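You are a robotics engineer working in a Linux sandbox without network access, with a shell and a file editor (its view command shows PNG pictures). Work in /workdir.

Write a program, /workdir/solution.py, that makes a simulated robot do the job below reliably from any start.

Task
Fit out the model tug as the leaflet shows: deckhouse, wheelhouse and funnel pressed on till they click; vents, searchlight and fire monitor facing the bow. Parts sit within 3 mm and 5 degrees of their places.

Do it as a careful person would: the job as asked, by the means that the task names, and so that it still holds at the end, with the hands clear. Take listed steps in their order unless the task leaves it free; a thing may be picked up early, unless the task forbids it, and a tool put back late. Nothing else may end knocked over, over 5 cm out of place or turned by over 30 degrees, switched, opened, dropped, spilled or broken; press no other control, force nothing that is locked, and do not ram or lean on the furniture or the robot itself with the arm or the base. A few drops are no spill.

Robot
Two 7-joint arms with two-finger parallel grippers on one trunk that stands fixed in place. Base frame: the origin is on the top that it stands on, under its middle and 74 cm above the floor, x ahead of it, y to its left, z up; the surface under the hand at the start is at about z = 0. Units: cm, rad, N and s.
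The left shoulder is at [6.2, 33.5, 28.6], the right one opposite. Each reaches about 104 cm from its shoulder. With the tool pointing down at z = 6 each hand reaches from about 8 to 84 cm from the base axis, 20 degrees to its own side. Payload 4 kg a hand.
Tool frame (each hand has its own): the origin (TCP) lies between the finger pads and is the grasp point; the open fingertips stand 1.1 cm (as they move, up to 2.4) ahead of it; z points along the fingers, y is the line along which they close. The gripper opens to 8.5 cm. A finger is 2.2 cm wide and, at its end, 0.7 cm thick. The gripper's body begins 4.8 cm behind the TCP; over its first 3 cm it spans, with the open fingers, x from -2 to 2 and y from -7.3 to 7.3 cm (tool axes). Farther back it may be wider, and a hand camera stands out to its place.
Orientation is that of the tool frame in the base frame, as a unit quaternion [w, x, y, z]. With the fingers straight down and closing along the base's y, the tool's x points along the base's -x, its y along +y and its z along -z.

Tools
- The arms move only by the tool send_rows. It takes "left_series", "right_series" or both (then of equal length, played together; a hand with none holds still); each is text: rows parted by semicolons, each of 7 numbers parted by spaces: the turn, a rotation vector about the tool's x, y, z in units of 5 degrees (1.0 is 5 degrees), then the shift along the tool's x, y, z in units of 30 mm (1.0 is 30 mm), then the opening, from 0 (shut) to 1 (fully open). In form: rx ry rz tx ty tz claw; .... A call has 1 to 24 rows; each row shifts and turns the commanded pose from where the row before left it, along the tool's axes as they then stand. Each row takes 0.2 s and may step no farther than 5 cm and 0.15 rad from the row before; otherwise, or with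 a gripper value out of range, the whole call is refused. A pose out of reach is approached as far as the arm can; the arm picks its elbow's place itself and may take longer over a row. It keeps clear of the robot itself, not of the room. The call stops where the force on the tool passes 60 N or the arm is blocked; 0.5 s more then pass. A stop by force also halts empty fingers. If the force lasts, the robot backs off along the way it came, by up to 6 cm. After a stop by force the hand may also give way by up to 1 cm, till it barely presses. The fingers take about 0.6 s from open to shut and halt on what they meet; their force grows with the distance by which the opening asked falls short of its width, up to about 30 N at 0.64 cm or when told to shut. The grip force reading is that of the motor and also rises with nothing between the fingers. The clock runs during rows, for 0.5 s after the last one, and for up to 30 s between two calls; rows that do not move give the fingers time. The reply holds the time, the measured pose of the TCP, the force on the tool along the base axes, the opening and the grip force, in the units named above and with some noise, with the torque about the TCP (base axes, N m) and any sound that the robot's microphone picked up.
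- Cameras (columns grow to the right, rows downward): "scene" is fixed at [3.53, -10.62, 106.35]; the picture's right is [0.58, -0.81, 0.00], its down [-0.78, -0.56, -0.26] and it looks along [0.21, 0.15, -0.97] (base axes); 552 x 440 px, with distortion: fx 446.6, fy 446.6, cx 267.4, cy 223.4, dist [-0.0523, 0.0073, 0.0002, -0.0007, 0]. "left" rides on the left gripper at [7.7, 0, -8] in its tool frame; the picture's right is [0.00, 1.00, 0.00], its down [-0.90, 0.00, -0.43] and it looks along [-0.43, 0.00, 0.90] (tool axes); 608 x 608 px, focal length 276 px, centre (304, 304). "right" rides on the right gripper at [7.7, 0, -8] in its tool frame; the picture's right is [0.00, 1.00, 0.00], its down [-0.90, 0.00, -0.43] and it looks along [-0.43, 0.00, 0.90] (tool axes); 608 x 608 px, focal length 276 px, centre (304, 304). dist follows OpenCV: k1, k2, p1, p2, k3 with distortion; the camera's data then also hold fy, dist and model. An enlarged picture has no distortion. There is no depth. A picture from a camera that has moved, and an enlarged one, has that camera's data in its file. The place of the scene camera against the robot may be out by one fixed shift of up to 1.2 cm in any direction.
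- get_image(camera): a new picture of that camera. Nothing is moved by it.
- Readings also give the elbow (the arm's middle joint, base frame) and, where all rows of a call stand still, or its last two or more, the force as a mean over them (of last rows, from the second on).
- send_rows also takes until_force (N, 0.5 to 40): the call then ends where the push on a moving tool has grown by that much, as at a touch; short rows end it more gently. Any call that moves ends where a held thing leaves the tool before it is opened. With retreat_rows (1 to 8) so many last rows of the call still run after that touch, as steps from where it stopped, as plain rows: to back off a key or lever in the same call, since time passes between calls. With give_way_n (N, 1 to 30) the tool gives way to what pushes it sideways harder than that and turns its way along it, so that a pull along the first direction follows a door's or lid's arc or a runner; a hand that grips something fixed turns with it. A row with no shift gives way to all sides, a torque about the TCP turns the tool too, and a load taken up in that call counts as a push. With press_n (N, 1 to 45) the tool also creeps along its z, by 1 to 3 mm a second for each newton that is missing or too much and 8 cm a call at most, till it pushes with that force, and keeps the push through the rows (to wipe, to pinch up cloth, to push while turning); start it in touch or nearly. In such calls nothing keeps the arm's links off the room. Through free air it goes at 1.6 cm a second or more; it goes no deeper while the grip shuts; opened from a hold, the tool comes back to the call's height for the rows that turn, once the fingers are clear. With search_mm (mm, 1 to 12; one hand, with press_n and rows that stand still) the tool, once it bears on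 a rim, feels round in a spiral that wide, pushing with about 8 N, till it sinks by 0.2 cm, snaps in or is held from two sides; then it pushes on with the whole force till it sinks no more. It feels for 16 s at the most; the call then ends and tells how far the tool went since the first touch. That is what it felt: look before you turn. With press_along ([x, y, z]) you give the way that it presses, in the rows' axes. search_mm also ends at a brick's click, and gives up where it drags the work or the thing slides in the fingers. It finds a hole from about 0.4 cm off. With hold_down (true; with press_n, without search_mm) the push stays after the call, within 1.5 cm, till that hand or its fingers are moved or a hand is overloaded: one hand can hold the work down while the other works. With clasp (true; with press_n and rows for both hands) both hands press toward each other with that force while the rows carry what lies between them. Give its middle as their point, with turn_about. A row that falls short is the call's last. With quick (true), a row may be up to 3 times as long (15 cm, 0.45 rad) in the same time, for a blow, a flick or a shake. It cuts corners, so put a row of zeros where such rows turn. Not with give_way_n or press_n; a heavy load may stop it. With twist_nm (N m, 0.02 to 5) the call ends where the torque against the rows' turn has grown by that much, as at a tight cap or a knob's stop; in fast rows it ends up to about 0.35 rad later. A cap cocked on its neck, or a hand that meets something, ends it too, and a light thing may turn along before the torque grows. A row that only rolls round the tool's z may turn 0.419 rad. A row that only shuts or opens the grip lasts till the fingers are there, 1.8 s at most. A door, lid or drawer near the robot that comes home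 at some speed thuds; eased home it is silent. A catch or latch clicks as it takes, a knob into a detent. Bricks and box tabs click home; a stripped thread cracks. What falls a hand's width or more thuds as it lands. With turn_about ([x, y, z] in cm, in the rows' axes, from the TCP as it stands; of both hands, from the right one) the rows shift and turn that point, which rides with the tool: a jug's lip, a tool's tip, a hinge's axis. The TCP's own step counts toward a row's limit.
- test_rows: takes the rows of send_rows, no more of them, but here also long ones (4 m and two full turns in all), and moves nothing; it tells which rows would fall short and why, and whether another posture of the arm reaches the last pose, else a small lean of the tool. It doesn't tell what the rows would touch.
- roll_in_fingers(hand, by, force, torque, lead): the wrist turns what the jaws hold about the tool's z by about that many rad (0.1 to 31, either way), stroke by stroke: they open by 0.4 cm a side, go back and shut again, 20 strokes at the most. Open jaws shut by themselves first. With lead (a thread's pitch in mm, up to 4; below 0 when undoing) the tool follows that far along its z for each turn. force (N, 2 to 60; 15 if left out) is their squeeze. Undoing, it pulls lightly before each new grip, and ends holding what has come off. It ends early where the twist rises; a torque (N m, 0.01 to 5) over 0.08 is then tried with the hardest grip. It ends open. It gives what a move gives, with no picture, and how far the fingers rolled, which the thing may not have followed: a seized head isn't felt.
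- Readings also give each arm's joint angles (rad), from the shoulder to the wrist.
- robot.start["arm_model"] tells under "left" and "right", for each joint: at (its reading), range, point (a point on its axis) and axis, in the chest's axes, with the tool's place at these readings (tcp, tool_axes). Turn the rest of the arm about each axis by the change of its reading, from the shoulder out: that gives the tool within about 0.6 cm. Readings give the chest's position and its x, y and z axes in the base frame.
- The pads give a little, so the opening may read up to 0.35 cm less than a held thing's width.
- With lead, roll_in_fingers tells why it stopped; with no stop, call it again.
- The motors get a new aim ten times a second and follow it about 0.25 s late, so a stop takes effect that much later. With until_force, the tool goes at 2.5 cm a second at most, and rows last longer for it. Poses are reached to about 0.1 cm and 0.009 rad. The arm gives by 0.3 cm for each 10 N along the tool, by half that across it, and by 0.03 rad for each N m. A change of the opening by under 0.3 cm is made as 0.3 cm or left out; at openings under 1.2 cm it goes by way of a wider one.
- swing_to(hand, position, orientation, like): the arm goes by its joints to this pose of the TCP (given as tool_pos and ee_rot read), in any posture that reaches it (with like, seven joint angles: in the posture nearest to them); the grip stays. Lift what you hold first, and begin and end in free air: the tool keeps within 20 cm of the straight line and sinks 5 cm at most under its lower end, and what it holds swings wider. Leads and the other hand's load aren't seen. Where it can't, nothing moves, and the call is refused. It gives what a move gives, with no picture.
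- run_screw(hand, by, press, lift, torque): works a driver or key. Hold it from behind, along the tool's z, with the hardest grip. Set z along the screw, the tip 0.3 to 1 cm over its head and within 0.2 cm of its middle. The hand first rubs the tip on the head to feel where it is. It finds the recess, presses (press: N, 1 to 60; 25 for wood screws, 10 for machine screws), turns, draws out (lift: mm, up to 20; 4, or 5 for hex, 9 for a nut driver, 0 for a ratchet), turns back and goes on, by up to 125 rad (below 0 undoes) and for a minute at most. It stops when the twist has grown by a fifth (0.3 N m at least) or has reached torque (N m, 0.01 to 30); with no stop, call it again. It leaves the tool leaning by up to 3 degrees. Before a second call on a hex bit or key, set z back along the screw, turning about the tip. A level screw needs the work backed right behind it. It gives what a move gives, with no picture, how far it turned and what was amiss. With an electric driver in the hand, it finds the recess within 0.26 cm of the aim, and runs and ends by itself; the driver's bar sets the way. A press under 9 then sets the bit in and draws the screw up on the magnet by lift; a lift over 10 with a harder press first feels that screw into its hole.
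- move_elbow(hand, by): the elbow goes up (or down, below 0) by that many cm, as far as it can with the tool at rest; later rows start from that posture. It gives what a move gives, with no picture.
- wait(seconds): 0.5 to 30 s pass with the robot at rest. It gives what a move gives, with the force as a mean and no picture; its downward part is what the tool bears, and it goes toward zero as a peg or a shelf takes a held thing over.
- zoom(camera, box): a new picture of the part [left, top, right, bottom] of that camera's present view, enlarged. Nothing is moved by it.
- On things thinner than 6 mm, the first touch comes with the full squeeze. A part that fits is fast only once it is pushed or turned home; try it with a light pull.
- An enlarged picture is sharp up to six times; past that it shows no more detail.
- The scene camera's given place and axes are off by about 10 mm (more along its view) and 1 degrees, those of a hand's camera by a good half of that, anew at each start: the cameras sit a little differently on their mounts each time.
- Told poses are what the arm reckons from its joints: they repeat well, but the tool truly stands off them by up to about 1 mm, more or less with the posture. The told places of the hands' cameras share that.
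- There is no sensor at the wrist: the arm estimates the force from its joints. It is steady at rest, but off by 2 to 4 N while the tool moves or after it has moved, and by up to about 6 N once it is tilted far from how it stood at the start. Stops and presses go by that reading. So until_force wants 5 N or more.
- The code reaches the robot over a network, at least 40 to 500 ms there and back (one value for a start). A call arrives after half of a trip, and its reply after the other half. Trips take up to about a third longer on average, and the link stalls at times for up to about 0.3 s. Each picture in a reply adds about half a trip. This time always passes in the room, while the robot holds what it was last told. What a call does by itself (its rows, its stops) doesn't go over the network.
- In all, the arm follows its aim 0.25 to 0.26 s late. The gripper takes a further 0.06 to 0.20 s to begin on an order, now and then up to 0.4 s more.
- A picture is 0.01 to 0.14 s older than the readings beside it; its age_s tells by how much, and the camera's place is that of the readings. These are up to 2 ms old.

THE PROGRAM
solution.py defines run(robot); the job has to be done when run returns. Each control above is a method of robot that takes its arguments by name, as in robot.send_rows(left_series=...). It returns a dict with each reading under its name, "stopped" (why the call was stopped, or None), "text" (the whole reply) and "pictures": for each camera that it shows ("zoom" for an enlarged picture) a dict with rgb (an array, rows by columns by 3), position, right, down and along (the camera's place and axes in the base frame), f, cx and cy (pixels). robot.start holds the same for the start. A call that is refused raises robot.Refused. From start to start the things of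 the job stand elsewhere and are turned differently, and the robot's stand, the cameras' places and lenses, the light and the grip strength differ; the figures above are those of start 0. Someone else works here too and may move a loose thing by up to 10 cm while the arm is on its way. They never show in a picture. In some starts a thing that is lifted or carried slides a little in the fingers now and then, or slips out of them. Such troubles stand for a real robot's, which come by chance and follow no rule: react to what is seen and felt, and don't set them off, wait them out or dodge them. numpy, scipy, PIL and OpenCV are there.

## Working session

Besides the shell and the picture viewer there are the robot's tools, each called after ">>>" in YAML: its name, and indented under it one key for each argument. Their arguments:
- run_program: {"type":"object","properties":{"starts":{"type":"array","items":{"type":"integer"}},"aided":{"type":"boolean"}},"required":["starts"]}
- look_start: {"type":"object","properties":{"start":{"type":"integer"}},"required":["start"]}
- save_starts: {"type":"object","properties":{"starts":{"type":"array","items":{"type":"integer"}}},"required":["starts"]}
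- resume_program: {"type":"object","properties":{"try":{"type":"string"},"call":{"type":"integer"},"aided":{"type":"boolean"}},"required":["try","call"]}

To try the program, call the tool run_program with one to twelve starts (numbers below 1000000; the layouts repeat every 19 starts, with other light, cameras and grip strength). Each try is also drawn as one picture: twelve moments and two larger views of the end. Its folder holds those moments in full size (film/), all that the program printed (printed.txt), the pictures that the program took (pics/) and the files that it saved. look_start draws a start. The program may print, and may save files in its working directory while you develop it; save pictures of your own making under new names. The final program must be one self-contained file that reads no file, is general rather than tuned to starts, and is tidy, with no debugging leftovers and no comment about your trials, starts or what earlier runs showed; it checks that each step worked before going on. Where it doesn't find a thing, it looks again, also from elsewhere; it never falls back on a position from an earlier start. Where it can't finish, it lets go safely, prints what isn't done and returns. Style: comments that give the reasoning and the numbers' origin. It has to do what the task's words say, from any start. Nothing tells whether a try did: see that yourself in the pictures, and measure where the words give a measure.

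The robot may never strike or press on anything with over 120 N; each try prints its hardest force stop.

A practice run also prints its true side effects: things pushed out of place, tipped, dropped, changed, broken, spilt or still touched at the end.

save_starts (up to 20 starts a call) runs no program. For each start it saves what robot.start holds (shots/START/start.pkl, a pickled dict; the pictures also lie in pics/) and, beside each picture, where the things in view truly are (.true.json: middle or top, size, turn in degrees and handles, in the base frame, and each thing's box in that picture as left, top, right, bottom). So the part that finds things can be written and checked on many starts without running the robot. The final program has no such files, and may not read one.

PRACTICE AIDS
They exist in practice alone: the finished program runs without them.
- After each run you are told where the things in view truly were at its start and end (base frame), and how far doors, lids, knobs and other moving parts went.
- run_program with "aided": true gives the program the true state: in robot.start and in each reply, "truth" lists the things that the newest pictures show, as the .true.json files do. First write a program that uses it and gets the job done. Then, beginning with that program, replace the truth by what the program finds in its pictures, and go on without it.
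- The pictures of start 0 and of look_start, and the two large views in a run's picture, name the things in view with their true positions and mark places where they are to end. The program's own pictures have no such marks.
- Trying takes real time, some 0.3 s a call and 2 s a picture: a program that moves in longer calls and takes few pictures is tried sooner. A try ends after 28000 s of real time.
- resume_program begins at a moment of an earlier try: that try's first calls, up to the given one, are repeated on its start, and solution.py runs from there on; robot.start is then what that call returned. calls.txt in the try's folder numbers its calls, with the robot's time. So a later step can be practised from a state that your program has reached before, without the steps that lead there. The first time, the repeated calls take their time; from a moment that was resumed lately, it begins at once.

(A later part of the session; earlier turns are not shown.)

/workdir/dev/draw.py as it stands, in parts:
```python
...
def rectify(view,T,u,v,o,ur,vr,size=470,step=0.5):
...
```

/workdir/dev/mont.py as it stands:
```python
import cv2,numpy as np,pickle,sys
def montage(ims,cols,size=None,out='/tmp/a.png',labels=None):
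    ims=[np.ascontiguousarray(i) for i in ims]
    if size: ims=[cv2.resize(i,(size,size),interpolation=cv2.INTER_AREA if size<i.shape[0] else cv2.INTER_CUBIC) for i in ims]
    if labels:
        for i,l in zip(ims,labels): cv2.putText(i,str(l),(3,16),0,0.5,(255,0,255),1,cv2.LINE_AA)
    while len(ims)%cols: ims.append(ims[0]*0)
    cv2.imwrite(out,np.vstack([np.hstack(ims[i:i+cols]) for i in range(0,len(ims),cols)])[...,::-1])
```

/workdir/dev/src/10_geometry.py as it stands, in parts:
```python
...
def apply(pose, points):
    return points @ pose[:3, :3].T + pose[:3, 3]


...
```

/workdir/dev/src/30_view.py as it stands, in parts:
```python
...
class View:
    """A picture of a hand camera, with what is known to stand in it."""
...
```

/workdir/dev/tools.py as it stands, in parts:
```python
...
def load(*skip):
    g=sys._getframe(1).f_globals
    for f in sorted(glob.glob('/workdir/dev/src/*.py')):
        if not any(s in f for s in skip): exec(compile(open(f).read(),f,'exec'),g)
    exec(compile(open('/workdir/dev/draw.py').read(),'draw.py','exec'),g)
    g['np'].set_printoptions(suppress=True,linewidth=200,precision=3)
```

```bash
cd /workdir/dev; cat src/30_view.py; cat models.txt; cat tools.py; cat draw.py
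```

```text
# ---------------------------------------------------------------- pictures

# Lightness and two colour differences. The latter weigh more, since shadows hardly change them.
OPPONENT = np.array([[0.33, 0.34, 0.33], [0.8, -0.8, 0], [0.35, 0.35, -0.7]], np.float32)


class View:
    """A picture of a hand camera, with what is known to stand in it."""

    def __init__(self, picture, mount_error=np.eye(4)):
        self.rgb = np.asarray(picture["rgb"], np.float32)
        self.f = picture["f"]
        # The told centre counts from the picture's corner, an array from its first pixel's middle.
        self.centre = np.array([picture["cx"], picture["cy"]]) - 0.5
        along = unit(np.array(picture["along"], float))
        right = unit(np.cross(picture["down"], along))
        self.told = frame(right, np.cross(along, right), along, picture["position"])
        self.camera = self.told @ mount_error
        self.screens = []  # (shape, pose) of what may hide other things
        self._slopes, self.maps = {}, {}

    def pixels(self, points):
        """Columns and rows of points that are given in the camera's frame."""
        return self.centre + self.f * points[..., :2] / np.maximum(points[..., 2:], 0.5)

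    def project(self, points):
        return self.pixels(apply(inv(self.camera), points))

    def shows(self, points, apart_from=None):
        """Which points of the base frame are in the picture and behind none of its screens."""
        pixels = self.project(points)
        shown = ((pixels > 3) & (pixels < np.array(self.rgb.shape[1::-1]) - 4)).all(1)
        for shape, pose in self.screens:
            if shape is not apart_from and shown.any():
                back = inv(pose)
                shown[shown] = ~shape.hides(apply(back, points[shown]), apply(back, self.camera[:3, 3]), -0.06)
        return shown

    def slopes(self, blur):
        """Slopes of the opponent channels along columns and rows, scaled to a step's height, and the lightness."""
        if blur not in self._slopes:
            smooth = cv2.GaussianBlur(self.rgb @ OPPONENT.T, (0, 0), blur)
            scale = np.hypot(blur, 1) * np.sqrt(2 * np.pi) / 8
            self._slopes[blur] = (cv2.Sobel(smooth, -1, 1, 0, scale=scale), cv2.Sobel(smooth, -1, 0, 1, scale=scale),
                                  smooth[..., 0].copy())
        return self._slopes[blur]


def sample(image, pixels):
    return cv2.remap(image, pixels.astype(np.float32), None, cv2.INTER_LINEAR, borderMode=cv2.BORDER_REPLICATE)


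class EdgeMatch:
    """The edges that a picture has across a shape's outline, within a reach (cm) of it."""

    def __init__(self, shape, view, in_camera, reach, count=300):
        points, tangents, length = shape.outline(inv(in_camera)[:3, 3], count)
        shown = view.shows(apply(view.camera @ in_camera, points), shape)
        self.view, self.points = view, points[shown]
        self.share = shown.sum() / max(len(shown), 1)
        self.length = length * self.share
        if not self.length:
            return
        seen = apply(in_camera, self.points)
        self.origins = view.pixels(seen)
        along = unit(view.pixels(seen + 0.01 * tangents[shown] @ in_camera[:3, :3].T) - self.origins)
        self.normals = along[:, ::-1] * [1, -1]
        self.scale = view.f / max(np.median(seen[:, 2]), 1)  # pixels in a cm
        self.reach = max(reach * self.scale, 4)
        blur = min((1, 2, 3.5), key=lambda b: abs(b - self.reach / 12))
        steps = np.linspace(-self.reach, self.reach, 2 * int(np.clip(1.5 * self.reach / blur, 8, 30)) + 1)
        lines = self.origins[:, None] + steps[:, None] * self.normals[:, None]
        by_column, by_row, light = (sample(image, lines) for image in view.slopes(blur))
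        across, lengthwise = (norm(by_column * d[:, None, :1] + by_row * d[:, None, 1:], axis=2)
                              for d in (self.normals, along))
        before, here, after = across[:, :-2], across[:, 1:-1], across[:, 2:]
        # An edge counts where it runs the outline's way; a step of 8 % of the lightness counts half.
        contrast = (np.maximum(across ** 2 - 5 * lengthwise ** 2, 0) / (0.08 * (light + 20)) ** 2)[:, 1:-1]
        strength = contrast / (1 + contrast) * ((here > before) & (here >= after))
        strength *= np.sqrt(here / (across.max(1, keepdims=True) + 1e-6))
        places = steps[1:-1] + (steps[1] - steps[0]) * (after - before) / np.maximum(2 * (2 * here - before - after), 1e-6)
        best = np.argsort(-strength, axis=1)[:, :3]
        self.strengths = np.take_along_axis(strength, best, 1)
        self.places = np.take_along_axis(places, best, 1) * (self.strengths > 0)

    def offsets(self, in_camera):
        """How far, in pixels, the outline's points have gone along their normals in another pose."""
        return ((self.view.pixels(apply(in_camera, self.points)) - self.origins) * self.normals).sum(1)

    def pull(self, offsets, width):
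        """For each point: the way to the edges within about a width (pixels), and how much is there."""
        gaps = self.places - offsets[:, None]
        weights = self.strengths * np.exp(-0.5 * (gaps / width) ** 2)
        return (weights * gaps).sum(1) / (weights.sum(1) + 1e-9), weights.sum(1)


def fit(pairs, place, spread, reaches, count=300):
    """Find the numbers x that lay shapes' outlines on the pictures' edges.

    pairs lists (shape, view); place(x) gives each shape's pose in its view's camera; spread
    tells how far each number is expected to be from 0. The search narrows through reaches (cm).
    """
    spread = np.asarray(spread, float)
    x = np.zeros(len(spread))
    for reach in reaches:
        poses = place(x)
        tried = [place(x + 1e-4 * step) for step in np.eye(len(x))]
        matches = []
        for i, (shape, view) in enumerate(pairs):
            match = EdgeMatch(shape, view, poses[i], reach, count)
            if match.length:
                matches.append((match, np.column_stack([match.offsets(t[i]) for t in tried]) / 1e-4))
        change = np.zeros(len(x))
        for narrowing in (0.6, 0.5, 0.4, 0.3, 0.25, 0.2):
            normal, right = np.diag(spread ** -2), -(x + change) / spread ** 2
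            for match, slopes in matches:
                gaps, found = match.pull(slopes @ change, narrowing * match.reach)
                # Neighbouring points err together: a whole outline counts as 100 measurements.
                weights = found / (found + 0.3) * 100 / count / (narrowing * match.reach) ** 2
                normal = normal + slopes.T @ (slopes * weights[:, None])
                right = right + slopes.T @ (weights * gaps)
            change += np.linalg.solve(normal, right)
        x = x + change
    return x


def peg(x, y, z, radius, height, colour="brass"):
    """All pegs end in the same cone."""
    return colour, turned([(radius, 0), (radius, height - 0.24), (radius - 0.11, height)], (x, y, z))


def deckhouse():
    side = [("brown", box((~-2.41, ~-1.53), (2.2, 2.33), (~-0.01, ~1.97))),
            ("orange", turned([(~0.43, 2.2), (0.43, 2.4)], (~-0.61, 0, ~1.24), Y))]
    for x in (~-4.82, ~-3.41, ~0.59, ~2, ~3.39, ~4.83):
        side += [("brass", turned([(~0.31, 2.2), (0.31, 2.33)], (x, 0, ~1.37), Y, 12)),
                 ("black", turned([(~0.2, 2.2), (0.2, 2.35)], (x, 0, 1.4), Y, 12))]
    return [("white", box(~5.9, ~2.3, (0, ~2.31), ~-0.02)), ("grey", box(~5.88, ~2.29, (2.3, ~2.38))),
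            peg(~-4.89, ~1.4, 2.4, ~0.24, ~0.79), peg(~-4.89, ~-1.39, 2.4, 0.25, 0.8), peg(~-2, 0, 2.4, ~0.39, ~0.78),
            peg(~0.89, 0, 2.4, ~0.29, ~0.79), peg(~2.88, 0, 2.4, ~0.34, ~0.79), peg(~4.88, 0, 2.4, ~0.24, ~0.79)] + both_sides(side)


def windlass():
    profile = [(~0.51, ~0.6), (~0.26, ~0.79), (~0.51, ~1.01), (~0.37, ~1.07), (~0.21, ~1.2), (~0.39, ~1.5)]
    side = [("black", turned(pair, (0, 0, ~1.49), Y, 12)) for pair in zip(profile, profile[1:])]
    return [("green", box(~0.99, ~1.49, (0, ~0.97), ~0.02)), ("green", box(~0.5, ~0.4, (0.9, ~2.02), ~0.23)),
            ("black", rod((0, -0.6, 1.5), (0, 0.6, 1.5), ~0.19, 12))] + both_sides(side)


def winch():
    side = [("blue", rod((0, ~1.15, ~1.9), (0, ~1.31, ~1.89), ~0.9)),
            ("blue", box(~0.5, (~1.41, ~1.66), (0.9, ~2.11), ~0.08))]
    return [("blue", box(~1.29, ~1.8, (0, ~0.98), ~0.06)), ("rope", rod((0, -1.2, 1.9), (0, 1.2, 1.9), ~0.71)),
            ("blue", rod((0, -1.62, 1.9), (0, 1.62, 1.9), ~0.26, 12))] + both_sides(side)


def lifeboat():
    # Frames from the middle to one end: y, half beam, and the heights of keel, gunwale and cover.
    frames = [(0, ~1.01, 0.85, ~1.81, ~1.99), (~1.01, ~0.9, 0.87, ~1.82, ~2.02), (~1.71, ~0.6, ~1.01, ~1.81, ~2.05),
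              (~2.26, ~0.23, ~1.23, ~1.82, ~2.03), (~2.53, ~0.04, ~1.52, ~1.8, ~2.18)]
    frames += [(-y, *rest) for y, *rest in frames[1:]]
    arc = np.linspace(0, np.pi, 9)
    planking = [(b * np.cos(a), y, g - (g - k) * np.sin(a)) for y, b, k, g, _ in frames for a in arc]
    cover = [(b * np.cos(a), y, g + (c - g) * np.sin(a)) for y, b, _, g, c in frames for a in arc]
    return [("brown", box(~0.71, ~1.46, (0, ~1.07), ~0.26)), ("orange", np.array(planking)), ("white", np.array(cover))]


def flagstaff():
    return [("white", turned([(~0.55, 0), (~0.54, ~1.29), (~0.16, ~1.5)])),
            ("white", turned([(~0.15, 1.3), (~0.12, 5.2)], sides=12)),
            ("white", turned([(~0.21, ~5.28), (~0.11, ~5.48)], sides=12)),
            ("blue", box((~-1.9, -0.05), ~0.03, (~3.78, ~5.09))), ("white", box((~-1.36, ~-0.65), 0.06, (~4.2, ~4.69)))]


def vent():
    cowl = [(~0.09, ~-0.61), (~0.41, ~-0.45), (~0.61, ~-0.07), (~0.75, ~0.68)]
    return [("white", turned([(~0.56, 0), (~0.59, ~0.24)])), ("white", turned([(~0.5, 0.05), (~0.52, ~2.3)])),
            ("white", turned(cowl, (0, 0, ~2.46), X)), ("red", turned([(0.64, 0.6), (~0.68, ~0.7)], (0, 0, ~2.46), X))]


def funnel():
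    return [("yellow", turned([(~1.37, 0), (~1.34, ~0.14), (1.28, ~0.33)])), ("yellow", turned([(~1.29, 0.1), (~1.28, ~2.61)])),
            ("blue", turned([(~1.27, 2.6), (~1.28, ~3.43)])), ("black", turned([(~1.27, 3.4), (~1.32, 4.5)])),
            ("black", turned([(~1.34, ~4.51), (~1.34, ~4.52)]))]


def wheelhouse():
    side = [("white", box((~-1.62, ~-0.75), (1.8, ~1.94), (~0.1, ~2.13))),
            ("black", box((~-0.44, ~0.45), (1.8, 1.92), (~1.21, ~2.09))), ("black", box((~0.67, ~1.56), (1.8, 1.92), (~1.21, ~2.09))),
            ("black", box((1.8, 1.92), (~0.69, ~1.62), (~1.22, ~2.09)))]
    return [("brown", box(~1.9, ~1.9, (0, ~2.38), ~0.09)), ("black", box((1.8, 1.92), ~0.46, (1.2, 2.05))),
            peg(~-0.91, 0, 2.4, ~0.35, ~0.61), peg(~0.91, 0, 2.4, ~0.25, ~0.6)] + both_sides(side)


def roof():
    return [("white", box(~2.21, ~2.2, (0, ~1), ~0.22)),
            ("red", box((~0.3, ~1.22), (2.1, ~2.23), (~0.2, ~0.77))), ("green", box((~0.26, ~1.22), (~-2.22, -2.1), (~0.13, ~0.78))),
            peg(~0.31, ~1.19, 1.0, ~0.25, ~0.8), peg(~0.31, ~-1.21, 1.0, ~0.25, ~0.81)]


def monitor():
    barrel = {"at": (0, 0, ~1.64), "axis": (1, 0, ~0.45), "sides": 16}
    return [("red", turned([(~0.55, 0), (~0.55, ~1.03), (~0.3, ~1.35)])), ("red", turned([(~0.3, 1.2), (0.28, 1.7)], sides=12)),
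            ("red", turned([(~0.33, ~-0.44), (~0.34, ~-0.35), (~0.36, ~0.37), (~0.21, ~0.7)], **barrel)),
            ("red", turned([(~0.22, 0.55), (~0.18, 1.45)], **barrel)),
            ("brass", turned([(~0.23, ~1.48), (~0.15, ~1.79)], **barrel))]


def searchlight():
    drum = {"at": (0, 0, ~1.81), "axis": X}
    return [("brass", turned([(~0.55, 0), (~0.54, ~1), (~0.19, ~1.12)])), ("brass", rod((0, 0, 1), (0, 0, 1.4), ~0.24, 12)),
            ("brass", turned([(~0.29, ~-0.65), (~0.6, ~-0.39), (~0.6, 0.55)], **drum)),
            ("brass", turned([(~0.6, ~0.53), (~0.59, ~0.64)], **drum)), ("white", turned([(0.52, 0.55), (~0.58, ~0.64)], **drum))]


def mast():
    side = [("white", turned([(~0.18, 7.3), (~0.17, ~7.7)], (0, ~1.9, 0), sides=12)),
            ("black", rod((0, ~1.79, ~7.34), (0, ~0.09, ~9.14), ~0.03, 10))]
    return [("yellow", turned([(~0.64, 0), (~0.64, ~2), (~0.33, ~2.4)])),
            ("yellow", turned([(~0.32, 2.2), (~0.26, 6), (~0.2, ~9.55), (~0.1, ~10.02)], sides=16)),
            ("white", turned([(~0.36, ~5.6), (~0.35, ~6.06)], sides=16)),
            ("yellow", rod((0, ~-2.11, ~7.23), (0, ~2.11, ~7.21), ~0.12, 12))] + both_sides(side)


def hull():
    # The rail's outer top edge on the port side, from stern to bow.
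    rail = np.array([(~-15.0, 0.1, ~6.9), (~-14.9, 0.9, ~6.9), (~-14.65, 1.7, ~6.9), (-14.2, ~2.35, ~6.9), (-13.5, ~2.95, ~6.9),
                     (-12.5, ~3.45, ~6.9), (-11.2, ~3.85, ~6.85), (-9.6, ~4.1, ~6.8), (-8, ~4.2, ~6.8), (-4, ~4.2, ~6.8),
                     (0, ~4.2, ~6.8), (3, ~4.2, ~6.9), (5, ~4.12, ~7.0), (7, ~3.88, ~7.05), (8.8, ~3.48, ~7.15),
                     (10.5, ~2.92, ~7.25), (11.9, ~2.35, ~7.35), (13.1, ~1.7, ~7.45), (14.1, ~1.0, ~7.5), (~15.0, 0.15, ~7.6)])
    inward = unit(np.cross(np.gradient(rail, axis=0), Z))
    inner = rail + ~0.2 * inward
    scupper = inner * [1, 1, 0] + DECK * Z
    strips = np.stack([rail, inner, scupper, scupper - 0.2 * inward], 1)
    side = [(None, strips[i:i + 2].reshape(-1, 3)) for i in range(len(rail) - 1)]
    side += [peg(~-11.3, ~0.9, DECK, ~0.25, ~0.7), peg(~-7.9, ~1.1, DECK, ~0.25, ~0.7), peg(~10.1, ~0.7, DECK, ~0.25, ~0.7)]
    side += [("black", turned([(0.11, 0), (0.17, ~0.7)], (x, y, DECK), sides=12))
             for x, y in ((~-8.85, ~3.5), (~-8.35, ~3.55), (~7.5, ~3.2), (~8.0, ~3.1))]
    deck = np.vstack([scupper, scupper * [1, -1, 1]])
    body = np.vstack([deck * [1.01, 1.04, 0.99], deck * [0.97, 1.03, 0.7], deck * [0.8, 0.5, 0.3]])
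    solids = [("deck", np.vstack([deck, deck * [0.9, 0.9, 0.9]])), (None, body), ("teak", box(~12.0, ~5.0, (0, ~1.5))),
              peg(~-3.6, 0, DECK, ~0.4, ~0.8), peg(~4.4, 0, DECK, ~0.3, ~0.8)] + both_sides(side)
    lines = [rail, inner, rail - ~0.15 * Z]
    return solids, lines + [line * [1, -1, 1] for line in lines]
import sys,glob,pickle,json,time,os
sys.path.insert(0,'/workdir/dev')
from mont import montage
def load(*skip):
    g=sys._getframe(1).f_globals
    for f in sorted(glob.glob('/workdir/dev/src/*.py')):
        if not any(s in f for s in skip): exec(compile(open(f).read(),f,'exec'),g)
    exec(compile(open('/workdir/dev/draw.py').read(),'draw.py','exec'),g)
    g['np'].set_printoptions(suppress=True,linewidth=200,precision=3)
def overlay(view,items,crop=True,size=400,n=500,gamma=0.8,pad=1.15):
    im=(255*(view.rgb/255)**gamma).astype('u1')
    if crop:
        s,T=items[0]; uv=view.project(apply(T,s.corners)); c=(uv.min(0)+uv.max(0))/2; h=(uv.max(0)-uv.min(0)).max()/2*pad+4
    else: c=np.array([303.5,303.5]); h=304
    k=-size/2/h; M=np.array([[k,0,size/2-k*c[0]],[0,k,size/2-k*c[1]]])
    im=cv2.warpAffine(im,M,(size,size),flags=cv2.INTER_CUBIC)
    for s,T in items:
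        if not len(s.edges) or not n: continue
        P=s.outline(apply(inv(T),view.camera[:3,3]),n)[0]; P=apply(T,P); P=P[view.shows(P,s)]
        for u in np.round(view.project(P)*k+M[:,2]).astype(int):
            if 0<=u[0]<size and 0<=u[1]<size: im[u[1],u[0]]=(0,255,255)
    return im
def rectify(view,T,u,v,o,ur,vr,size=470,step=0.5):
    sc=size/max(ur[1]-ur[0],vr[1]-vr[0])
    a=ur[0]+np.arange(size)/sc; b=vr[1]-np.arange(size)/sc
    P=np.array(o)+a[None,:,None]*np.array(u)+b[:,None,None]*np.array(v)
    im=cv2.remap(view.rgb,view.project(apply(T,P)).astype('f4'),None,cv2.INTER_CUBIC)
    im=(255*(im.clip(0,255)/255)**.7).astype('u1'); g=im.copy()
    for t in np.arange(np.ceil(ur[0]/step),a[-1]/step)*step: x=int(round((t-ur[0])*sc)); g[:,x:x+1]=(0,255,255)
    for t in np.arange(np.ceil(b[-1]/step),vr[1]/step)*step: y=int(round((vr[1]-t)*sc)); g[y:y+1]=(0,255,255)
    im=(im*.7+g*.3).astype('u1')
    for t in np.arange(np.ceil(ur[0]/step/2),a[-1]/step/2)*step*2: cv2.putText(im,f'{t:g}',(int((t-ur[0])*sc)+1,size-3),0,.4,(255,255,0),1,cv2.LINE_AA)
    for t in np.arange(np.ceil(b[-1]/step/2),vr[1]/step/2)*step*2: cv2.putText(im,f'{t:g}',(1,int((vr[1]-t)*sc)-1),0,.4,(255,255,0),1,cv2.LINE_AA)
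    return im
```

```bash
cd /workdir/dev; cat base0.py; cat opt.py; cat opt7.py; cat cal0.py
```

```text
import numpy as np, cv2, time, pickle
from scipy.spatial.transform import Rotation as Rot
def quat_R(q): return Rot.from_quat([q[1],q[2],q[3],q[0]]).as_matrix()
def R_quat(R):
    q=Rot.from_matrix(R).as_quat(); return [float(q[3]),float(q[0]),float(q[1]),float(q[2])]
def Rz(a): return Rot.from_rotvec([0,0,a]).as_matrix()
def Ry(a): return Rot.from_rotvec([0,a,0]).as_matrix()
def Rx(a): return Rot.from_rotvec([a,0,0]).as_matrix()
DOWN=np.diag([-1.,1,-1])
rad=np.radians
class Arm:
    def __init__(s,robot,side):
        s.robot=robot; s.side=side; s.grip=1.0; s.take(robot.start)
    def take(s,r):
        s.r=r; s.p=np.array(r[s.side+'_tool_pos']); s.R=quat_R(r[s.side+'_ee_rot']); s.q=np.array(r[s.side+'_joint angles'])
    def rows(s,p,R,step=4.0,n=None):
        rv=Rot.from_matrix(s.R.T@R).as_rotvec()
        n=n or max(1,int(np.ceil(max(np.linalg.norm(p-s.p)/step,np.linalg.norm(rv)/0.13))))
        out=[];Rc=s.R
        for i in range(n):
            out.append(list(rv/n/rad(5))+list(Rc.T@(p-s.p)/n/3)+[s.grip]); Rc=Rc@Rot.from_rotvec(rv/n).as_matrix()
        return out
    def send(s,rows,**k):
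        r=s.robot.send_rows(**{s.side+'_series':';'.join(' '.join(f'{v:.5f}' for v in x) for x in rows)},**k); s.take(r); return r
    def move(s,p,R=None,step=4.0,**k):
        p=np.array(p,float); R=s.R if R is None else R
        rows=s.rows(p,R,step)
        for i in range(0,len(rows),24): r=s.send(rows[i:i+24],**k)
        print(s.side,'move',p.round(2),'err',(s.p-p).round(2),np.degrees(Rot.from_matrix(R.T@s.R).as_rotvec()).round(2),r['stopped'],list(r['pictures']),s.q)
        return r
CAMP=np.array([7.7,0,-8.])
def look_pose(target,dist,az,el):
    # camera looks along direction with azimuth az, depression el
    R=Rz(az)@Ry(-(np.pi/2-el-rad(25.5)))@DOWN
    d=R@np.array([-0.43,0,0.903])
    return np.array(target)-d*dist-R@CAMP,R
def project(pic,P):
    d=np.asarray(P,float)-pic['position']; z=d@pic['along']
    return np.stack([pic['cx']+pic['f']*(d@pic['right'])/z,pic['cy']+pic['f']*(d@pic['down'])/z],-1),z
SHOTS=[]
def zoom_at(robot,arm,target,size,tag):
    f=robot.start['pictures'][arm.side]['f']
    pic=dict(position=arm.p+arm.R@CAMP,right=arm.R@[0,1,0],down=arm.R@[-0.903,0,-0.43],along=arm.R@[-0.43,0,0.903],f=f,cx=304,cy=304)
    uv,z=project(pic,target); h=max(size/2*f/z,50.7)
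    uv=np.clip(uv,h,608-h)
    r=robot.zoom(camera=arm.side,box=[int(uv[0]-h),int(uv[1]-h),int(uv[0]-h)+int(2*h),int(uv[1]-h)+int(2*h)])
    SHOTS.append(dict(r['pictures']['zoom'],tag=tag,side=arm.side,p=arm.p,R=arm.R,q=arm.q,w=arm.r[arm.side+'_grip_width'],truth=r.get('truth')))
def wide(robot,arm,tag):
    r=robot.get_image(camera=arm.side)
    SHOTS.append(dict(r['pictures'][arm.side],tag=tag,side=arm.side,p=arm.p,R=arm.R,q=arm.q,w=arm.r[arm.side+'_grip_width'],truth=r.get('truth')))
def swing(arm,p,R):
    try:
        arm.take(arm.robot.swing_to(hand=arm.side,position=[float(v) for v in p],orientation=R_quat(R)))
        print('swing',np.round(p,1),(arm.p-p).round(2),arm.q,arm.r['stopped'],arm.r['time_s']); return True
    except arm.robot.Refused as e:
        print('refused',e); return False
class Kin:
    def __init__(s,start,side):
        m=start['arm_model'][side]; C=np.array(start['chest axes']).T; o=np.array(start['chest position'])
        s.at=np.array(m['at']); s.ax=np.array(m['axis'])@C.T; s.ax/=np.linalg.norm(s.ax,axis=1)[:,None]; s.pt=np.array(m['point'])@C.T+o
        s.p=C@m['tcp']+o; s.R=C@np.array(m['tool_axes']).T; s.rng=np.array(m['range']); s.sg=1 if side=='left' else -1
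    def fk(s,q):
        Ms=Rot.from_rotvec(s.ax*(q-s.at)[:,None]).as_matrix(); R=np.eye(3); t=np.zeros(3); ax=[];pt=[]
        for M,a,p in zip(Ms,s.ax,s.pt):
            ax.append(R@a); pt.append(R@p+t); t=t+R@(p-M@p); R=R@M
        return R@s.p+t,R@s.R,np.array(ax),np.array(pt)
    def ik(s,p,R):
        w=p-31*R[:,2]-s.pt[1]; q=np.array([-s.sg*np.arctan2(w[1],w[0]),0.2,0,1.7,0,1.2,0.])
        _,R0,ax,_=s.fk(q); q[6]=np.arctan2(np.cross(R0[:,1],R[:,1])@ax[6],R0[:,1]@R[:,1])
        idx=[0,1,3,4,5,6]
        for it in range(60):
            p0,R0,ax,pt=s.fk(q); e=np.r_[(p-p0)/30,Rot.from_matrix(R@R0.T).as_rotvec()]
            if np.abs(e).max()<1e-4: break
            J=np.vstack([np.cross(ax,p0-pt).T/30,ax.T])[:,idx]; d=np.linalg.solve(J.T@J+1e-4*np.eye(6),J.T@e); q[idx]+=d*min(1,0.4/np.abs(d).max())
        else: return None
        q=(q+np.pi)%(2*np.pi)-np.pi
        return q if (q>s.rng[:,0]+.03).all() and (q<s.rng[:,1]-.03).all() else None
def swing2(arm,p,R):
    p=np.array(p,float); q=Kin(arm.robot.start,arm.side).ik(p,R)
    if q is None: print('no ik',p); return False
    t0=arm.r['time_s']; w=time.time()
    try:
        arm.take(arm.robot.swing_to(hand=arm.side,position=[float(v) for v in p],orientation=R_quat(R),like=[float(v) for v in q]))
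        print('swing',arm.side,np.round(p,1),(arm.p-p).round(2),q.round(2),(arm.q-q).round(2),arm.r['stopped'],round(arm.r['time_s']-t0,1),round(time.time()-w,1)); return True
    except arm.robot.Refused as e:
        print('refused',p,q.round(2),e); return False
from tools import *
import re
COLOUR_NAMES='white grey black brown orange red yellow brass green blue rope deck teak wood'.split()
load('20_')
DECK=6.2
txt=open('models.txt').read()
blocks={re.match(r'def (\w+)',b).group(1):b for b in re.split(r'\n\n\n',txt.strip())}
exec(blocks['peg'].replace('~',''))
NUM=r'~(-?[\d.]+)'
def values(n): return np.array([float(x) for x in re.findall(NUM,blocks[n])])
def subst(n,vals,fmt='{:.6f}'):
    it=iter(vals); return re.sub(NUM,lambda m:fmt.format(next(it)),blocks[n])
class Light(Shape):
    def _skin_samples(s,h): return np.array([[0,0,0,0,0,1.]])
def build(n,vals=None,cls=Shape,spacing=0.1):
    g=dict(globals()); exec(subst(n,values(n) if vals is None else vals),g); r=g[n]()
    return cls(r[0],spacing,r[1]) if isinstance(r,tuple) else cls(r,spacing)
def posefit(sh,T,V,reaches=(.5,.3,.2,.1,.06),nuis=.04):
    def place(x): return [shift([*x[6+2*i:8+2*i],0])@inv(v.camera)@nudged(T,x,sh.centre) for i,v in enumerate(V)]
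    x=fit([(sh,v) for v in V],place,[.5]*3+[.2]*3+[nuis]*(2*len(V)),reaches,600)
    return nudged(T,x,sh.centre),place(x),x
def optimise(n,groups,rounds=3,reach=(.12,.08,.05),count=800):
    v0=values(n); vals=v0.copy()
    for rd in range(rounds):
        sh=build(n,vals,Light); obs=[]
        for gi,g in enumerate(groups):
            g[0],Ms,x=posefit(sh,g[0],g[1])
            for v,M in zip(g[1],Ms):
                m=EdgeMatch(sh,v,M,reach[rd],count)
                if m.length: obs.append((gi,m,M))
        def resid(s2):
            out=[]
            for gi,m,M in obs:
                eye=inv(M)[:3,3]; e=s2.edges; f=[((eye-e[:,:3])*e[:,k:k+3]).sum(1)>=0 for k in (6,9)]
                e=e[(f[0]!=f[1])|(f[0]&((e[:,6:9]*e[:,9:12]).sum(1)<np.cos(38*DEG)))]
                d,i=cKDTree(e[:,:3]).query(m.points,4); c=e[i]; w=m.points[:,None]-c[...,:3]
                t=np.clip((w*c[...,3:6]).sum(2),-c[...,12]/2-.005,c[...,12]/2+.005); foot=c[...,:3]+t[...,None]*c[...,3:6]
                foot=foot[np.arange(len(foot)),norm(foot-m.points[:,None],axis=2).argmin(1)]
                out.append(((m.view.pixels(apply(M,foot))-m.origins)*m.normals).sum(1)/m.scale)
            return np.concatenate(out)
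        h=0.002
        J=np.column_stack([resid(build(n,vals+h*e,Light))/h for e in np.eye(len(vals))]); J[np.abs(J)>2.5]=0
        N=len(J); Jp=np.zeros((N,6*len(groups)+3*len(obs))); r=[];w=[];k=0
        for oi,(gi,m,M) in enumerate(obs):
            L=len(m.points)
            for j in range(6): Jp[k:k+L,6*gi+j]=m.offsets(nudged(M,np.eye(6)[j]*1e-4))/1e-4/m.scale
            for j in range(3): Jp[k:k+L,6*len(groups)+3*oi+j]=m.offsets(shift(np.eye(3)[j]*1e-4)@M)/1e-4/m.scale
            g_,f_=m.pull(np.zeros(L),m.reach*.45); r.append(g_/m.scale); w.append(f_/(f_+.3)*min(1,m.scale/60)); k+=L
        r=np.concatenate(r); w=np.concatenate(w)/0.03**2
        A=np.hstack([J,Jp]); sp=np.r_[[.04]*len(vals),[1]*6*len(groups),[.04]*3*len(obs)]
        d=np.linalg.solve(A.T@(A*w[:,None])+np.diag(sp**-2.),A.T@(w*r)-np.r_[(vals-v0)/.04**2,np.zeros(Jp.shape[1])])
        vals=vals+d[:len(vals)]
        print(n,rd,'rms',np.sqrt((w*r*r).sum()/w.sum()).round(4),'maxchange',np.abs(vals-v0).max().round(3),flush=True)
    return vals
def save(n,vals):
    t=open('models.txt').read(); new=subst(n,np.round(vals,2),'~{:g}'); open('models.txt','w').write(t.replace(blocks[n],new)); blocks[n]=new
def show(n,groups,size=380):
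    sh=build(n); ims=[]
    for g in groups:
        g[0],Ms,x=posefit(sh,g[0],g[1]); print(n,g[0][:3,3],Rotation.from_matrix(g[0][:3,:3]).as_euler('xyz',degrees=True),'nuis',np.abs(x[6:]).max().round(3))
        ims+=[overlay(v,[(sh,v.camera@M)],size=size,n=500) for v,M in zip(g[1],Ms)]
    return ims
from opt import *
S=pickle.load(open('../runs/003_start7/shots.pkl','rb')); C=pickle.load(open('cal7.pkl','rb'))
V=[View(s,C[s['side']]) for s in S]
def T(x,y,z,yaw,dx=0): return shift([x,y,z])@turn(Z*yaw*DEG)@shift([dx,0,0])
def vs(k): return [v for v,s in zip(V,S) if k in s['tag']]
ax=unit(np.array([.85,-.53,0])); fx=unit(np.array([-.53,-.85,0]))
G=dict(deckhouse=[[T(40.9,30.8,.9,-92),vs('deckh')]],windlass=[[T(25.4,-25,.9,-113),vs('windl')]],winch=[[T(43.4,40.2,.9,120),vs('winch')]],
 lifeboat=[[T(23.8,37,.9,144),vs('lifeb')]],flagstaff=[[T(27.5,25.2,.9,-92,.65),vs('flags')]],
 vent=[[T(35.6,25.2,.9,136),vs('vent')[::2]],[T(31.2,23.2,.9,-90),vs('vent')[1::2]]],funnel=[[T(23.1,28.4,.9,0),vs('funnel')]],
 wheelhouse=[[T(40.9,-18.5,.9,-147),vs('brown')]],roof=[[T(42.7,-33.5,.9,69),vs('roof')]],monitor=[[T(31.3,-31.3,.9,1,-.55),vs('monit')]],
 searchlight=[[frame(fx,np.cross(ax,fx),ax,np.array([48,-15.1,.58])-1.2*ax),vs('search')]],mast=[[T(33.8,-21.7,.9,89),vs('mast')+[V[70]]]],
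 hull=[[T(28,4.5,0,-173),[v for v,s in zip(V,S) if s['tag'].startswith('hull') and s['side']==side]] for side in ('left','right')])
if __name__=='__main__':
    ims=[]
    for n in sys.argv[2:]:
        save(n,optimise(n,G[n],count=800 if n!='hull' else 4000)); ims+=show(n,G[n])[:5]
    montage(ims,5,out=sys.argv[1])
from tools import *
COLOUR_NAMES=['wood','white','brown','black']
load()
S=pickle.load(open('../runs/003_start7/shots.pkl','rb'))
board=Shape([('wood',box(10,11,(0,.9)))],0.4)
dh=Shape([('white',box(6,2.3,(0,2.4)))],0.2)
wh=Shape([('white',box(1.9,1.9,(0,2.4)))],0.2)
for s in S:
    for t in s['truth'] or []:
        if 'wheelhouse board' in t['name']: tb=t
print(tb)
out={}
ims=[]
for side,items in (('left',[(board,shift([33.9,30.9,0])@turn(Z*-92*DEG)),(dh,shift([40.9,30.8,.9])@turn(Z*-92*DEG))]),('right',[(board,shift([*tb['centre'][:2],0])@turn(Z*tb['yaw']*DEG)),(wh,shift([40.9,-18.5,.9])@turn(Z*-147*DEG))])):
    V=[View(s) for s in S if s['side']==side and s['tag'].startswith('wide ')]
    pairs=[(s,v) for s,T in items for v in V]
    def place(x): return [inv(nudged(v.told,x))@nudged(T,x[6+6*i:]) for i,(s,T) in enumerate(items) for v in V]
    x=fit(pairs,place,[1,1,1,.02,.02,.02]+[.05,.05,.01,.001,.001,.01]*2,[3,2,2,1.5,1,1,.5,.5,.3,.3])
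    print(side,x); out[side]=nudged(np.eye(4),x)
    for v in V:
        v.camera=v.told@out[side]; ims.append(overlay(v,[(s,nudged(T,x[6+6*i:])) for i,(s,T) in enumerate(items)],size=380))
montage(ims,5)
pickle.dump(out,open('cal7.pkl','wb'))
```

View /workdir/start0/pics/000_scene.png

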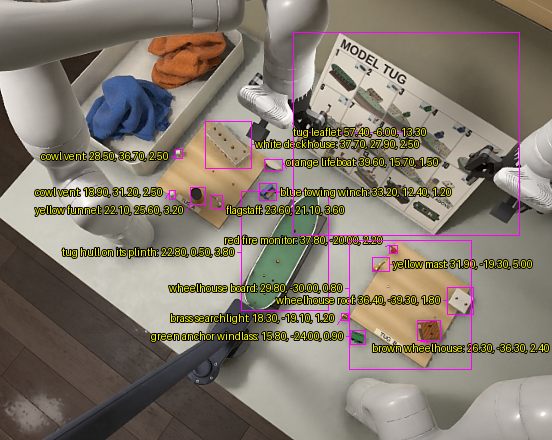

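```bash
cd /workdir; cat dev/mont.py; cat solution.py | tail -70; ls runs/*; ls shots shots/3 shots/3/pics; python3 - <<'E'
import pickle
for r in ['002_start0','003_start7','005_start11','005_start15']:
    S=pickle.load(open(f'/workdir/runs/{r}/shots.pkl','rb'))
    print(r,[(i,s['side'][0],s['tag'][:14]) for i,s in enumerate(S)])
E
```

```text
import cv2,numpy as np,pickle,sys
def montage(ims,cols,size=None,out='/tmp/a.png',labels=None):
    ims=[np.ascontiguousarray(i) for i in ims]
    if size: ims=[cv2.resize(i,(size,size),interpolation=cv2.INTER_AREA if size<i.shape[0] else cv2.INTER_CUBIC) for i in ims]
    if labels:
        for i,l in zip(ims,labels): cv2.putText(i,str(l),(3,16),0,0.5,(255,0,255),1,cv2.LINE_AA)
    while len(ims)%cols: ims.append(ims[0]*0)
    cv2.imwrite(out,np.vstack([np.hstack(ims[i:i+cols]) for i in range(0,len(ims),cols)])[...,::-1])
    except arm.robot.Refused as e:
        print('refused',e); return False
class Kin:
    def __init__(s,start,side):
        m=start['arm_model'][side]; C=np.array(start['chest axes']).T; o=np.array(start['chest position'])
        s.at=np.array(m['at']); s.ax=np.array(m['axis'])@C.T; s.ax/=np.linalg.norm(s.ax,axis=1)[:,None]; s.pt=np.array(m['point'])@C.T+o
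        s.p=C@m['tcp']+o; s.R=C@np.array(m['tool_axes']).T; s.rng=np.array(m['range']); s.sg=1 if side=='left' else -1
    def fk(s,q):
        Ms=Rot.from_rotvec(s.ax*(q-s.at)[:,None]).as_matrix(); R=np.eye(3); t=np.zeros(3); ax=[];pt=[]
        for M,a,p in zip(Ms,s.ax,s.pt):
            ax.append(R@a); pt.append(R@p+t); t=t+R@(p-M@p); R=R@M
        return R@s.p+t,R@s.R,np.array(ax),np.array(pt)
    def ik(s,p,R):
        w=p-31*R[:,2]-s.pt[1]; q=np.array([-s.sg*np.arctan2(w[1],w[0]),0.2,0,1.7,0,1.2,0.])
        _,R0,ax,_=s.fk(q); q[6]=np.arctan2(np.cross(R0[:,1],R[:,1])@ax[6],R0[:,1]@R[:,1])
        idx=[0,1,3,4,5,6]
        for it in range(60):
            p0,R0,ax,pt=s.fk(q); e=np.r_[(p-p0)/30,Rot.from_matrix(R@R0.T).as_rotvec()]
            if np.abs(e).max()<1e-4: break
            J=np.vstack([np.cross(ax,p0-pt).T/30,ax.T])[:,idx]; d=np.linalg.solve(J.T@J+1e-4*np.eye(6),J.T@e); q[idx]+=d*min(1,0.4/np.abs(d).max())
        else: return None
        q=(q+np.pi)%(2*np.pi)-np.pi
        return q if (q>s.rng[:,0]+.03).all() and (q<s.rng[:,1]-.03).all() else None
def swing2(arm,p,R):
    p=np.array(p,float); q=Kin(arm.robot.start,arm.side).ik(p,R)
    if q is None: print('no ik',p); return False
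    t0=arm.r['time_s']; w=time.time()
    try:
        arm.take(arm.robot.swing_to(hand=arm.side,position=[float(v) for v in p],orientation=R_quat(R),like=[float(v) for v in q]))
        print('swing',arm.side,np.round(p,1),(arm.p-p).round(2),q.round(2),(arm.q-q).round(2),arm.r['stopped'],round(arm.r['time_s']-t0,1),round(time.time()-w,1)); return True
    except arm.robot.Refused as e:
        print('refused',p,q.round(2),e); return False
def run(robot):
    np.set_printoptions(suppress=True,linewidth=200)
    print('begin',time.time())
    L=Arm(robot,'left'); Rr=Arm(robot,'right')
    swing2(Rr,[40,-33,30],Rz(rad(-90))@DOWN)
    R=Rz(rad(120))@DOWN
    swing2(L,[32,8,22],R)
    p0=L.p.copy()
    def show(tag,r): print(tag,(L.p-p0).round(2),np.degrees(Rot.from_matrix(L.R@R.T).as_rotvec()).round(2),r['left_ft_force'],r['left_grip_width'],r['left_grasp_force'],r['time_s'],r['stopped'])
    def rel(d,n=1,still=0,**k):
        w=time.time()
        r=L.send([[0,0,0,*(R.T@np.array(d)/3/n),L.grip]]*n+[[0,0,0,0,0,0,L.grip]]*still,**k); show(f'{d} {n} {still} {k} {time.time()-w:.1f}s',r)
    rel([0,0,0]); rel([0,0,0],1,5)
    for d in ([.05,0,0],[.05,0,0],[.02,0,0],[-.12,0,0],[0,.05,0],[0,.05,0],[0,-.1,0],[0,0,.05],[0,0,-.05],[0,0,0]): rel(d)
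    rel([0,0,-2],4); rel([0,0,0],1,3);rel([0,0,0],1,3); rel([0,0,2],4); rel([0,0,0],1,3)
    rel([0,0,-2],16,until_force=8); rel([0,0,0],1,3); rel([0,0,2],16); rel([0,0,0],1,3)
    rel([4,0,0],2); rel([0,0,0],1,3); rel([-4,0,0],2); rel([0,0,0],1,3); show('wait',(L.take(robot.wait(seconds=2)),L.r)[1])
    print(L.r['text'])
    print(robot.test_rows(left_series='0 0 0 0 0 1 1; 0 0 30 0 0 0 1; 0 0 30 0 0 0 1; 0 0 0 -30 0 0 1'))
    print(robot.test_rows(left_series='0 0 0 0 0 1 1'))
    # right camera looks at left gripper
    p,Rl=look_pose([32,8,23],25,rad(90),rad(15))
    swing2(Rr,p,Rl); Rr.take(robot.wait(seconds=1))
    for yaw in (90,180,-90):
        swing2(L,[32,8,20],Rz(rad(yaw))@DOWN)
        for g in ((1,.6,.3,.15,0) if yaw==-90 else (0.15,)):
            L.grip=g; L.send([[0]*6+[g]]*3); print(g,L.r['left_grip_width'],L.r['left_grasp_force'],L.r['time_s'])
            zoom_at(robot,Rr,[32,8,24],16,f'grip {yaw} {g}'); SHOTS[-1]['other']=(L.p,L.R,L.r['left_grip_width'])
        zoom_at(robot,Rr,[32,8,30],34,f'gripw {yaw} {g}'); SHOTS[-1]['other']=(L.p,L.R,L.r['left_grip_width'])
    swing2(L,[40,33,30],Rz(rad(90))@DOWN)
    for az in (135,170):
        p,Rl=look_pose([3,0,15],38,rad(az),rad(25))
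        swing2(Rr,p,Rl); Rr.take(robot.wait(seconds=1)); wide(robot,Rr,'post')
    for az,el in ((0,55),(90,55),(180,55),(-90,75),(150,85),(-30,85)):
        p,Rl=look_pose([28,0,5],30,rad(az),rad(el))
        if swing2(Rr,p,Rl): Rr.take(robot.wait(seconds=1)); zoom_at(robot,Rr,[26,0,5],34,'cal')
    pickle.dump(SHOTS,open('shots.pkl','wb'))
    print('end',time.time())
runs/002_start0:
calls.txt
film
film.png
pics
printed.txt
solution.py

runs/003_start7:
calls.txt
film
film.png
pics
printed.txt
shots.pkl
solution.py

runs/005_start11:
calls.txt
film
film.png
pics
printed.txt
shots.pkl
solution.py

runs/005_start15:
calls.txt
film
film.png
pics
printed.txt
shots.pkl
solution.py
shots:
0
1
10
1000
11
12
13
14
15
16
17
18
19
2
20
3
38
4
5
6
7
8
9

shots/3:
pics
start.pkl

shots/3/pics:
000_left.json
000_left.png
000_left.true.json
000_right.json
000_right.png
000_right.true.json
000_scene.json
000_scene.png
000_scene.true.jsonTraceback (most recent call last):
  File "<stdin>", line 3, in <module>
FileNotFoundError: [Errno 2] No such file or directory: '/workdir/runs/002_start0/shots.pkl'
```

```bash
cd /workdir/dev; python3 - <<'E'
from tools import *
COLOUR_NAMES=['a']
load('20_')
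for r in ['003_start7','005_start11','005_start15']:
    S=pickle.load(open(f'/workdir/runs/{r}/shots.pkl','rb'))
    print(r,' '.join(f"{i}{s['side'][0]}:{s['tag'][:14].replace(' ','_')}" for i,s in enumerate(S)))
S=pickle.load(open(f'/workdir/runs/005_start11/shots.pkl','rb'))
ims=[]
for s in S:
    if 'other' in s:
        p,R,w=s['other']; T=np.eye(4); T[:3,:3]=R; T[:3,3]=p
        v=View(s); e=apply(inv(T),v.camera[:3,3]); print(s['tag'],w,e)
        u=Y if abs(e[0])>abs(e[1]) else X
        o=np.array([np.sign(e[0])*1.1,0,0]) if u is Y else np.zeros(3)
        if 'gripw' in s['tag']: ims.append(rectify(v,T,u,-Z,o*0,(-14,14),(-4,24),size=480,step=2))
        else: ims.append(rectify(v,T,u,-Z,o,(-7,7),(-3.5,10.5),size=480,step=1))
montage(ims,4)
E
```

```text
003_start7 0l:wide_0_45 1l:cowl_vent_0_45 2l:cowl_vent_0_45 3l:blue_towing_wi 4l:orange_lifeboa 5l:flagstaff_0_45 6l:white_deckhous 7l:yellow_funnel_ 8l:wide_90_40 9l:cowl_vent_90_4 10l:cowl_vent_90_4 11l:blue_towing_wi 12l:orange_lifeboa 13l:flagstaff_90_4 14l:white_deckhous 15l:yellow_funnel_ 16l:wide_180_45 17l:cowl_vent_180_ 18l:cowl_vent_180_ 19l:blue_towing_wi 20l:orange_lifeboa 21l:flagstaff_180_ 22l:white_deckhous 23l:yellow_funnel_ 24l:wide_-90_50 25l:cowl_vent_-90_ 26l:cowl_vent_-90_ 27l:blue_towing_wi 28l:orange_lifeboa 29l:flagstaff_-90_ 30l:white_deckhous 31l:yellow_funnel_ 32l:wide_180_88 33l:cowl_vent_180_ 34l:cowl_vent_180_ 35l:blue_towing_wi 36l:orange_lifeboa 37l:flagstaff_180_ 38l:white_deckhous 39l:yellow_funnel_ 40l:widehull_0_50 41l:hull-10_0_50 42l:hull0_0_50 43l:hull10_0_50 44l:widehull_-90_3 45l:hull-10_-90_35 46l:hull0_-90_35 47l:hull10_-90_35 48l:widehull_180_6 49l:hull-10_180_60 50l:hull0_180_60 51l:hull10_180_60 52l:widehull_90_60 53l:hull-10_90_60 54l:hull0_90_60 55l:hull10_90_60 56l:widehull_180_8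 57l:hull-10_180_88 58l:hull0_180_88 59l:hull10_180_88 60r:wide_0_45 61r:wheelhouse_roo 62r:brass_searchli 63r:red_fire_monit 64r:yellow_mast_0_ 65r:green_anchor_w 66r:brown_wheelhou 67r:wide_-90_40 68r:wheelhouse_roo 69r:brass_searchli 70r:red_fire_monit 71r:yellow_mast_-9 72r:green_anchor_w 73r:brown_wheelhou 74r:wide_180_45 75r:wheelhouse_roo 76r:brass_searchli 77r:red_fire_monit 78r:yellow_mast_18 79r:green_anchor_w 80r:brown_wheelhou 81r:wide_90_50 82r:wheelhouse_roo 83r:brass_searchli 84r:red_fire_monit 85r:yellow_mast_90 86r:green_anchor_w 87r:brown_wheelhou 88r:wide_180_88 89r:wheelhouse_roo 90r:brass_searchli 91r:red_fire_monit 92r:yellow_mast_18 93r:green_anchor_w 94r:brown_wheelhou 95r:widehull_0_50 96r:hull-10_0_50 97r:hull0_0_50 98r:hull10_0_50 99r:widehull_90_35 100r:hull-10_90_35 101r:hull0_90_35 102r:hull10_90_35 103r:widehull_180_6 104r:hull-10_180_60 105r:hull0_180_60 106r:hull10_180_60 107r:widehull_180_8 108r:hull-10_180_88 109r:hull0_180_88 110r:hull10_180_88
005_start11 0r:grip_90_0.15 1r:gripw_90_0.15 2r:grip_180_0.15 3r:gripw_180_0.15 4r:grip_-90_1 5r:grip_-90_0.6 6r:grip_-90_0.3 7r:grip_-90_0.15 8r:grip_-90_0 9r:gripw_-90_0 10r:post 11r:post 12r:cal 13r:cal 14r:cal 15r:cal 16r:cal 17r:cal
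005_start15 0r:grip_90_0.15 1r:gripw_90_0.15 2r:grip_180_0.15 3r:gripw_180_0.15 4r:grip_-90_1 5r:grip_-90_0.6 6r:grip_-90_0.3 7r:grip_-90_0.15 8r:grip_-90_0 9r:gripw_-90_0 10r:post 11r:post 12r:cal 13r:cal 14r:cal 15r:cal 16r:cal 17r:cal
grip 90 0.15 1.29 [24.176 -0.114 -9.382]
gripw 90 0.15 1.29 [24.176 -0.114 -9.382]
grip 180 0.15 1.29 [ 0.127 24.15  -9.45 ]
gripw 180 0.15 1.29 [ 0.127 24.15  -9.45 ]
grip -90 1 8.47 [-24.18    0.047  -9.53 ]
grip -90 0.6 5.09 [-24.19    0.047  -9.53 ]
grip -90 0.3 2.58 [-24.18    0.027  -9.45 ]
grip -90 0.15 1.29 [-24.18    0.037  -9.45 ]
grip -90 0 0.0 [-24.18    0.037  -9.46 ]
gripw -90 0 0.0 [-24.18    0.037  -9.46 ]
```

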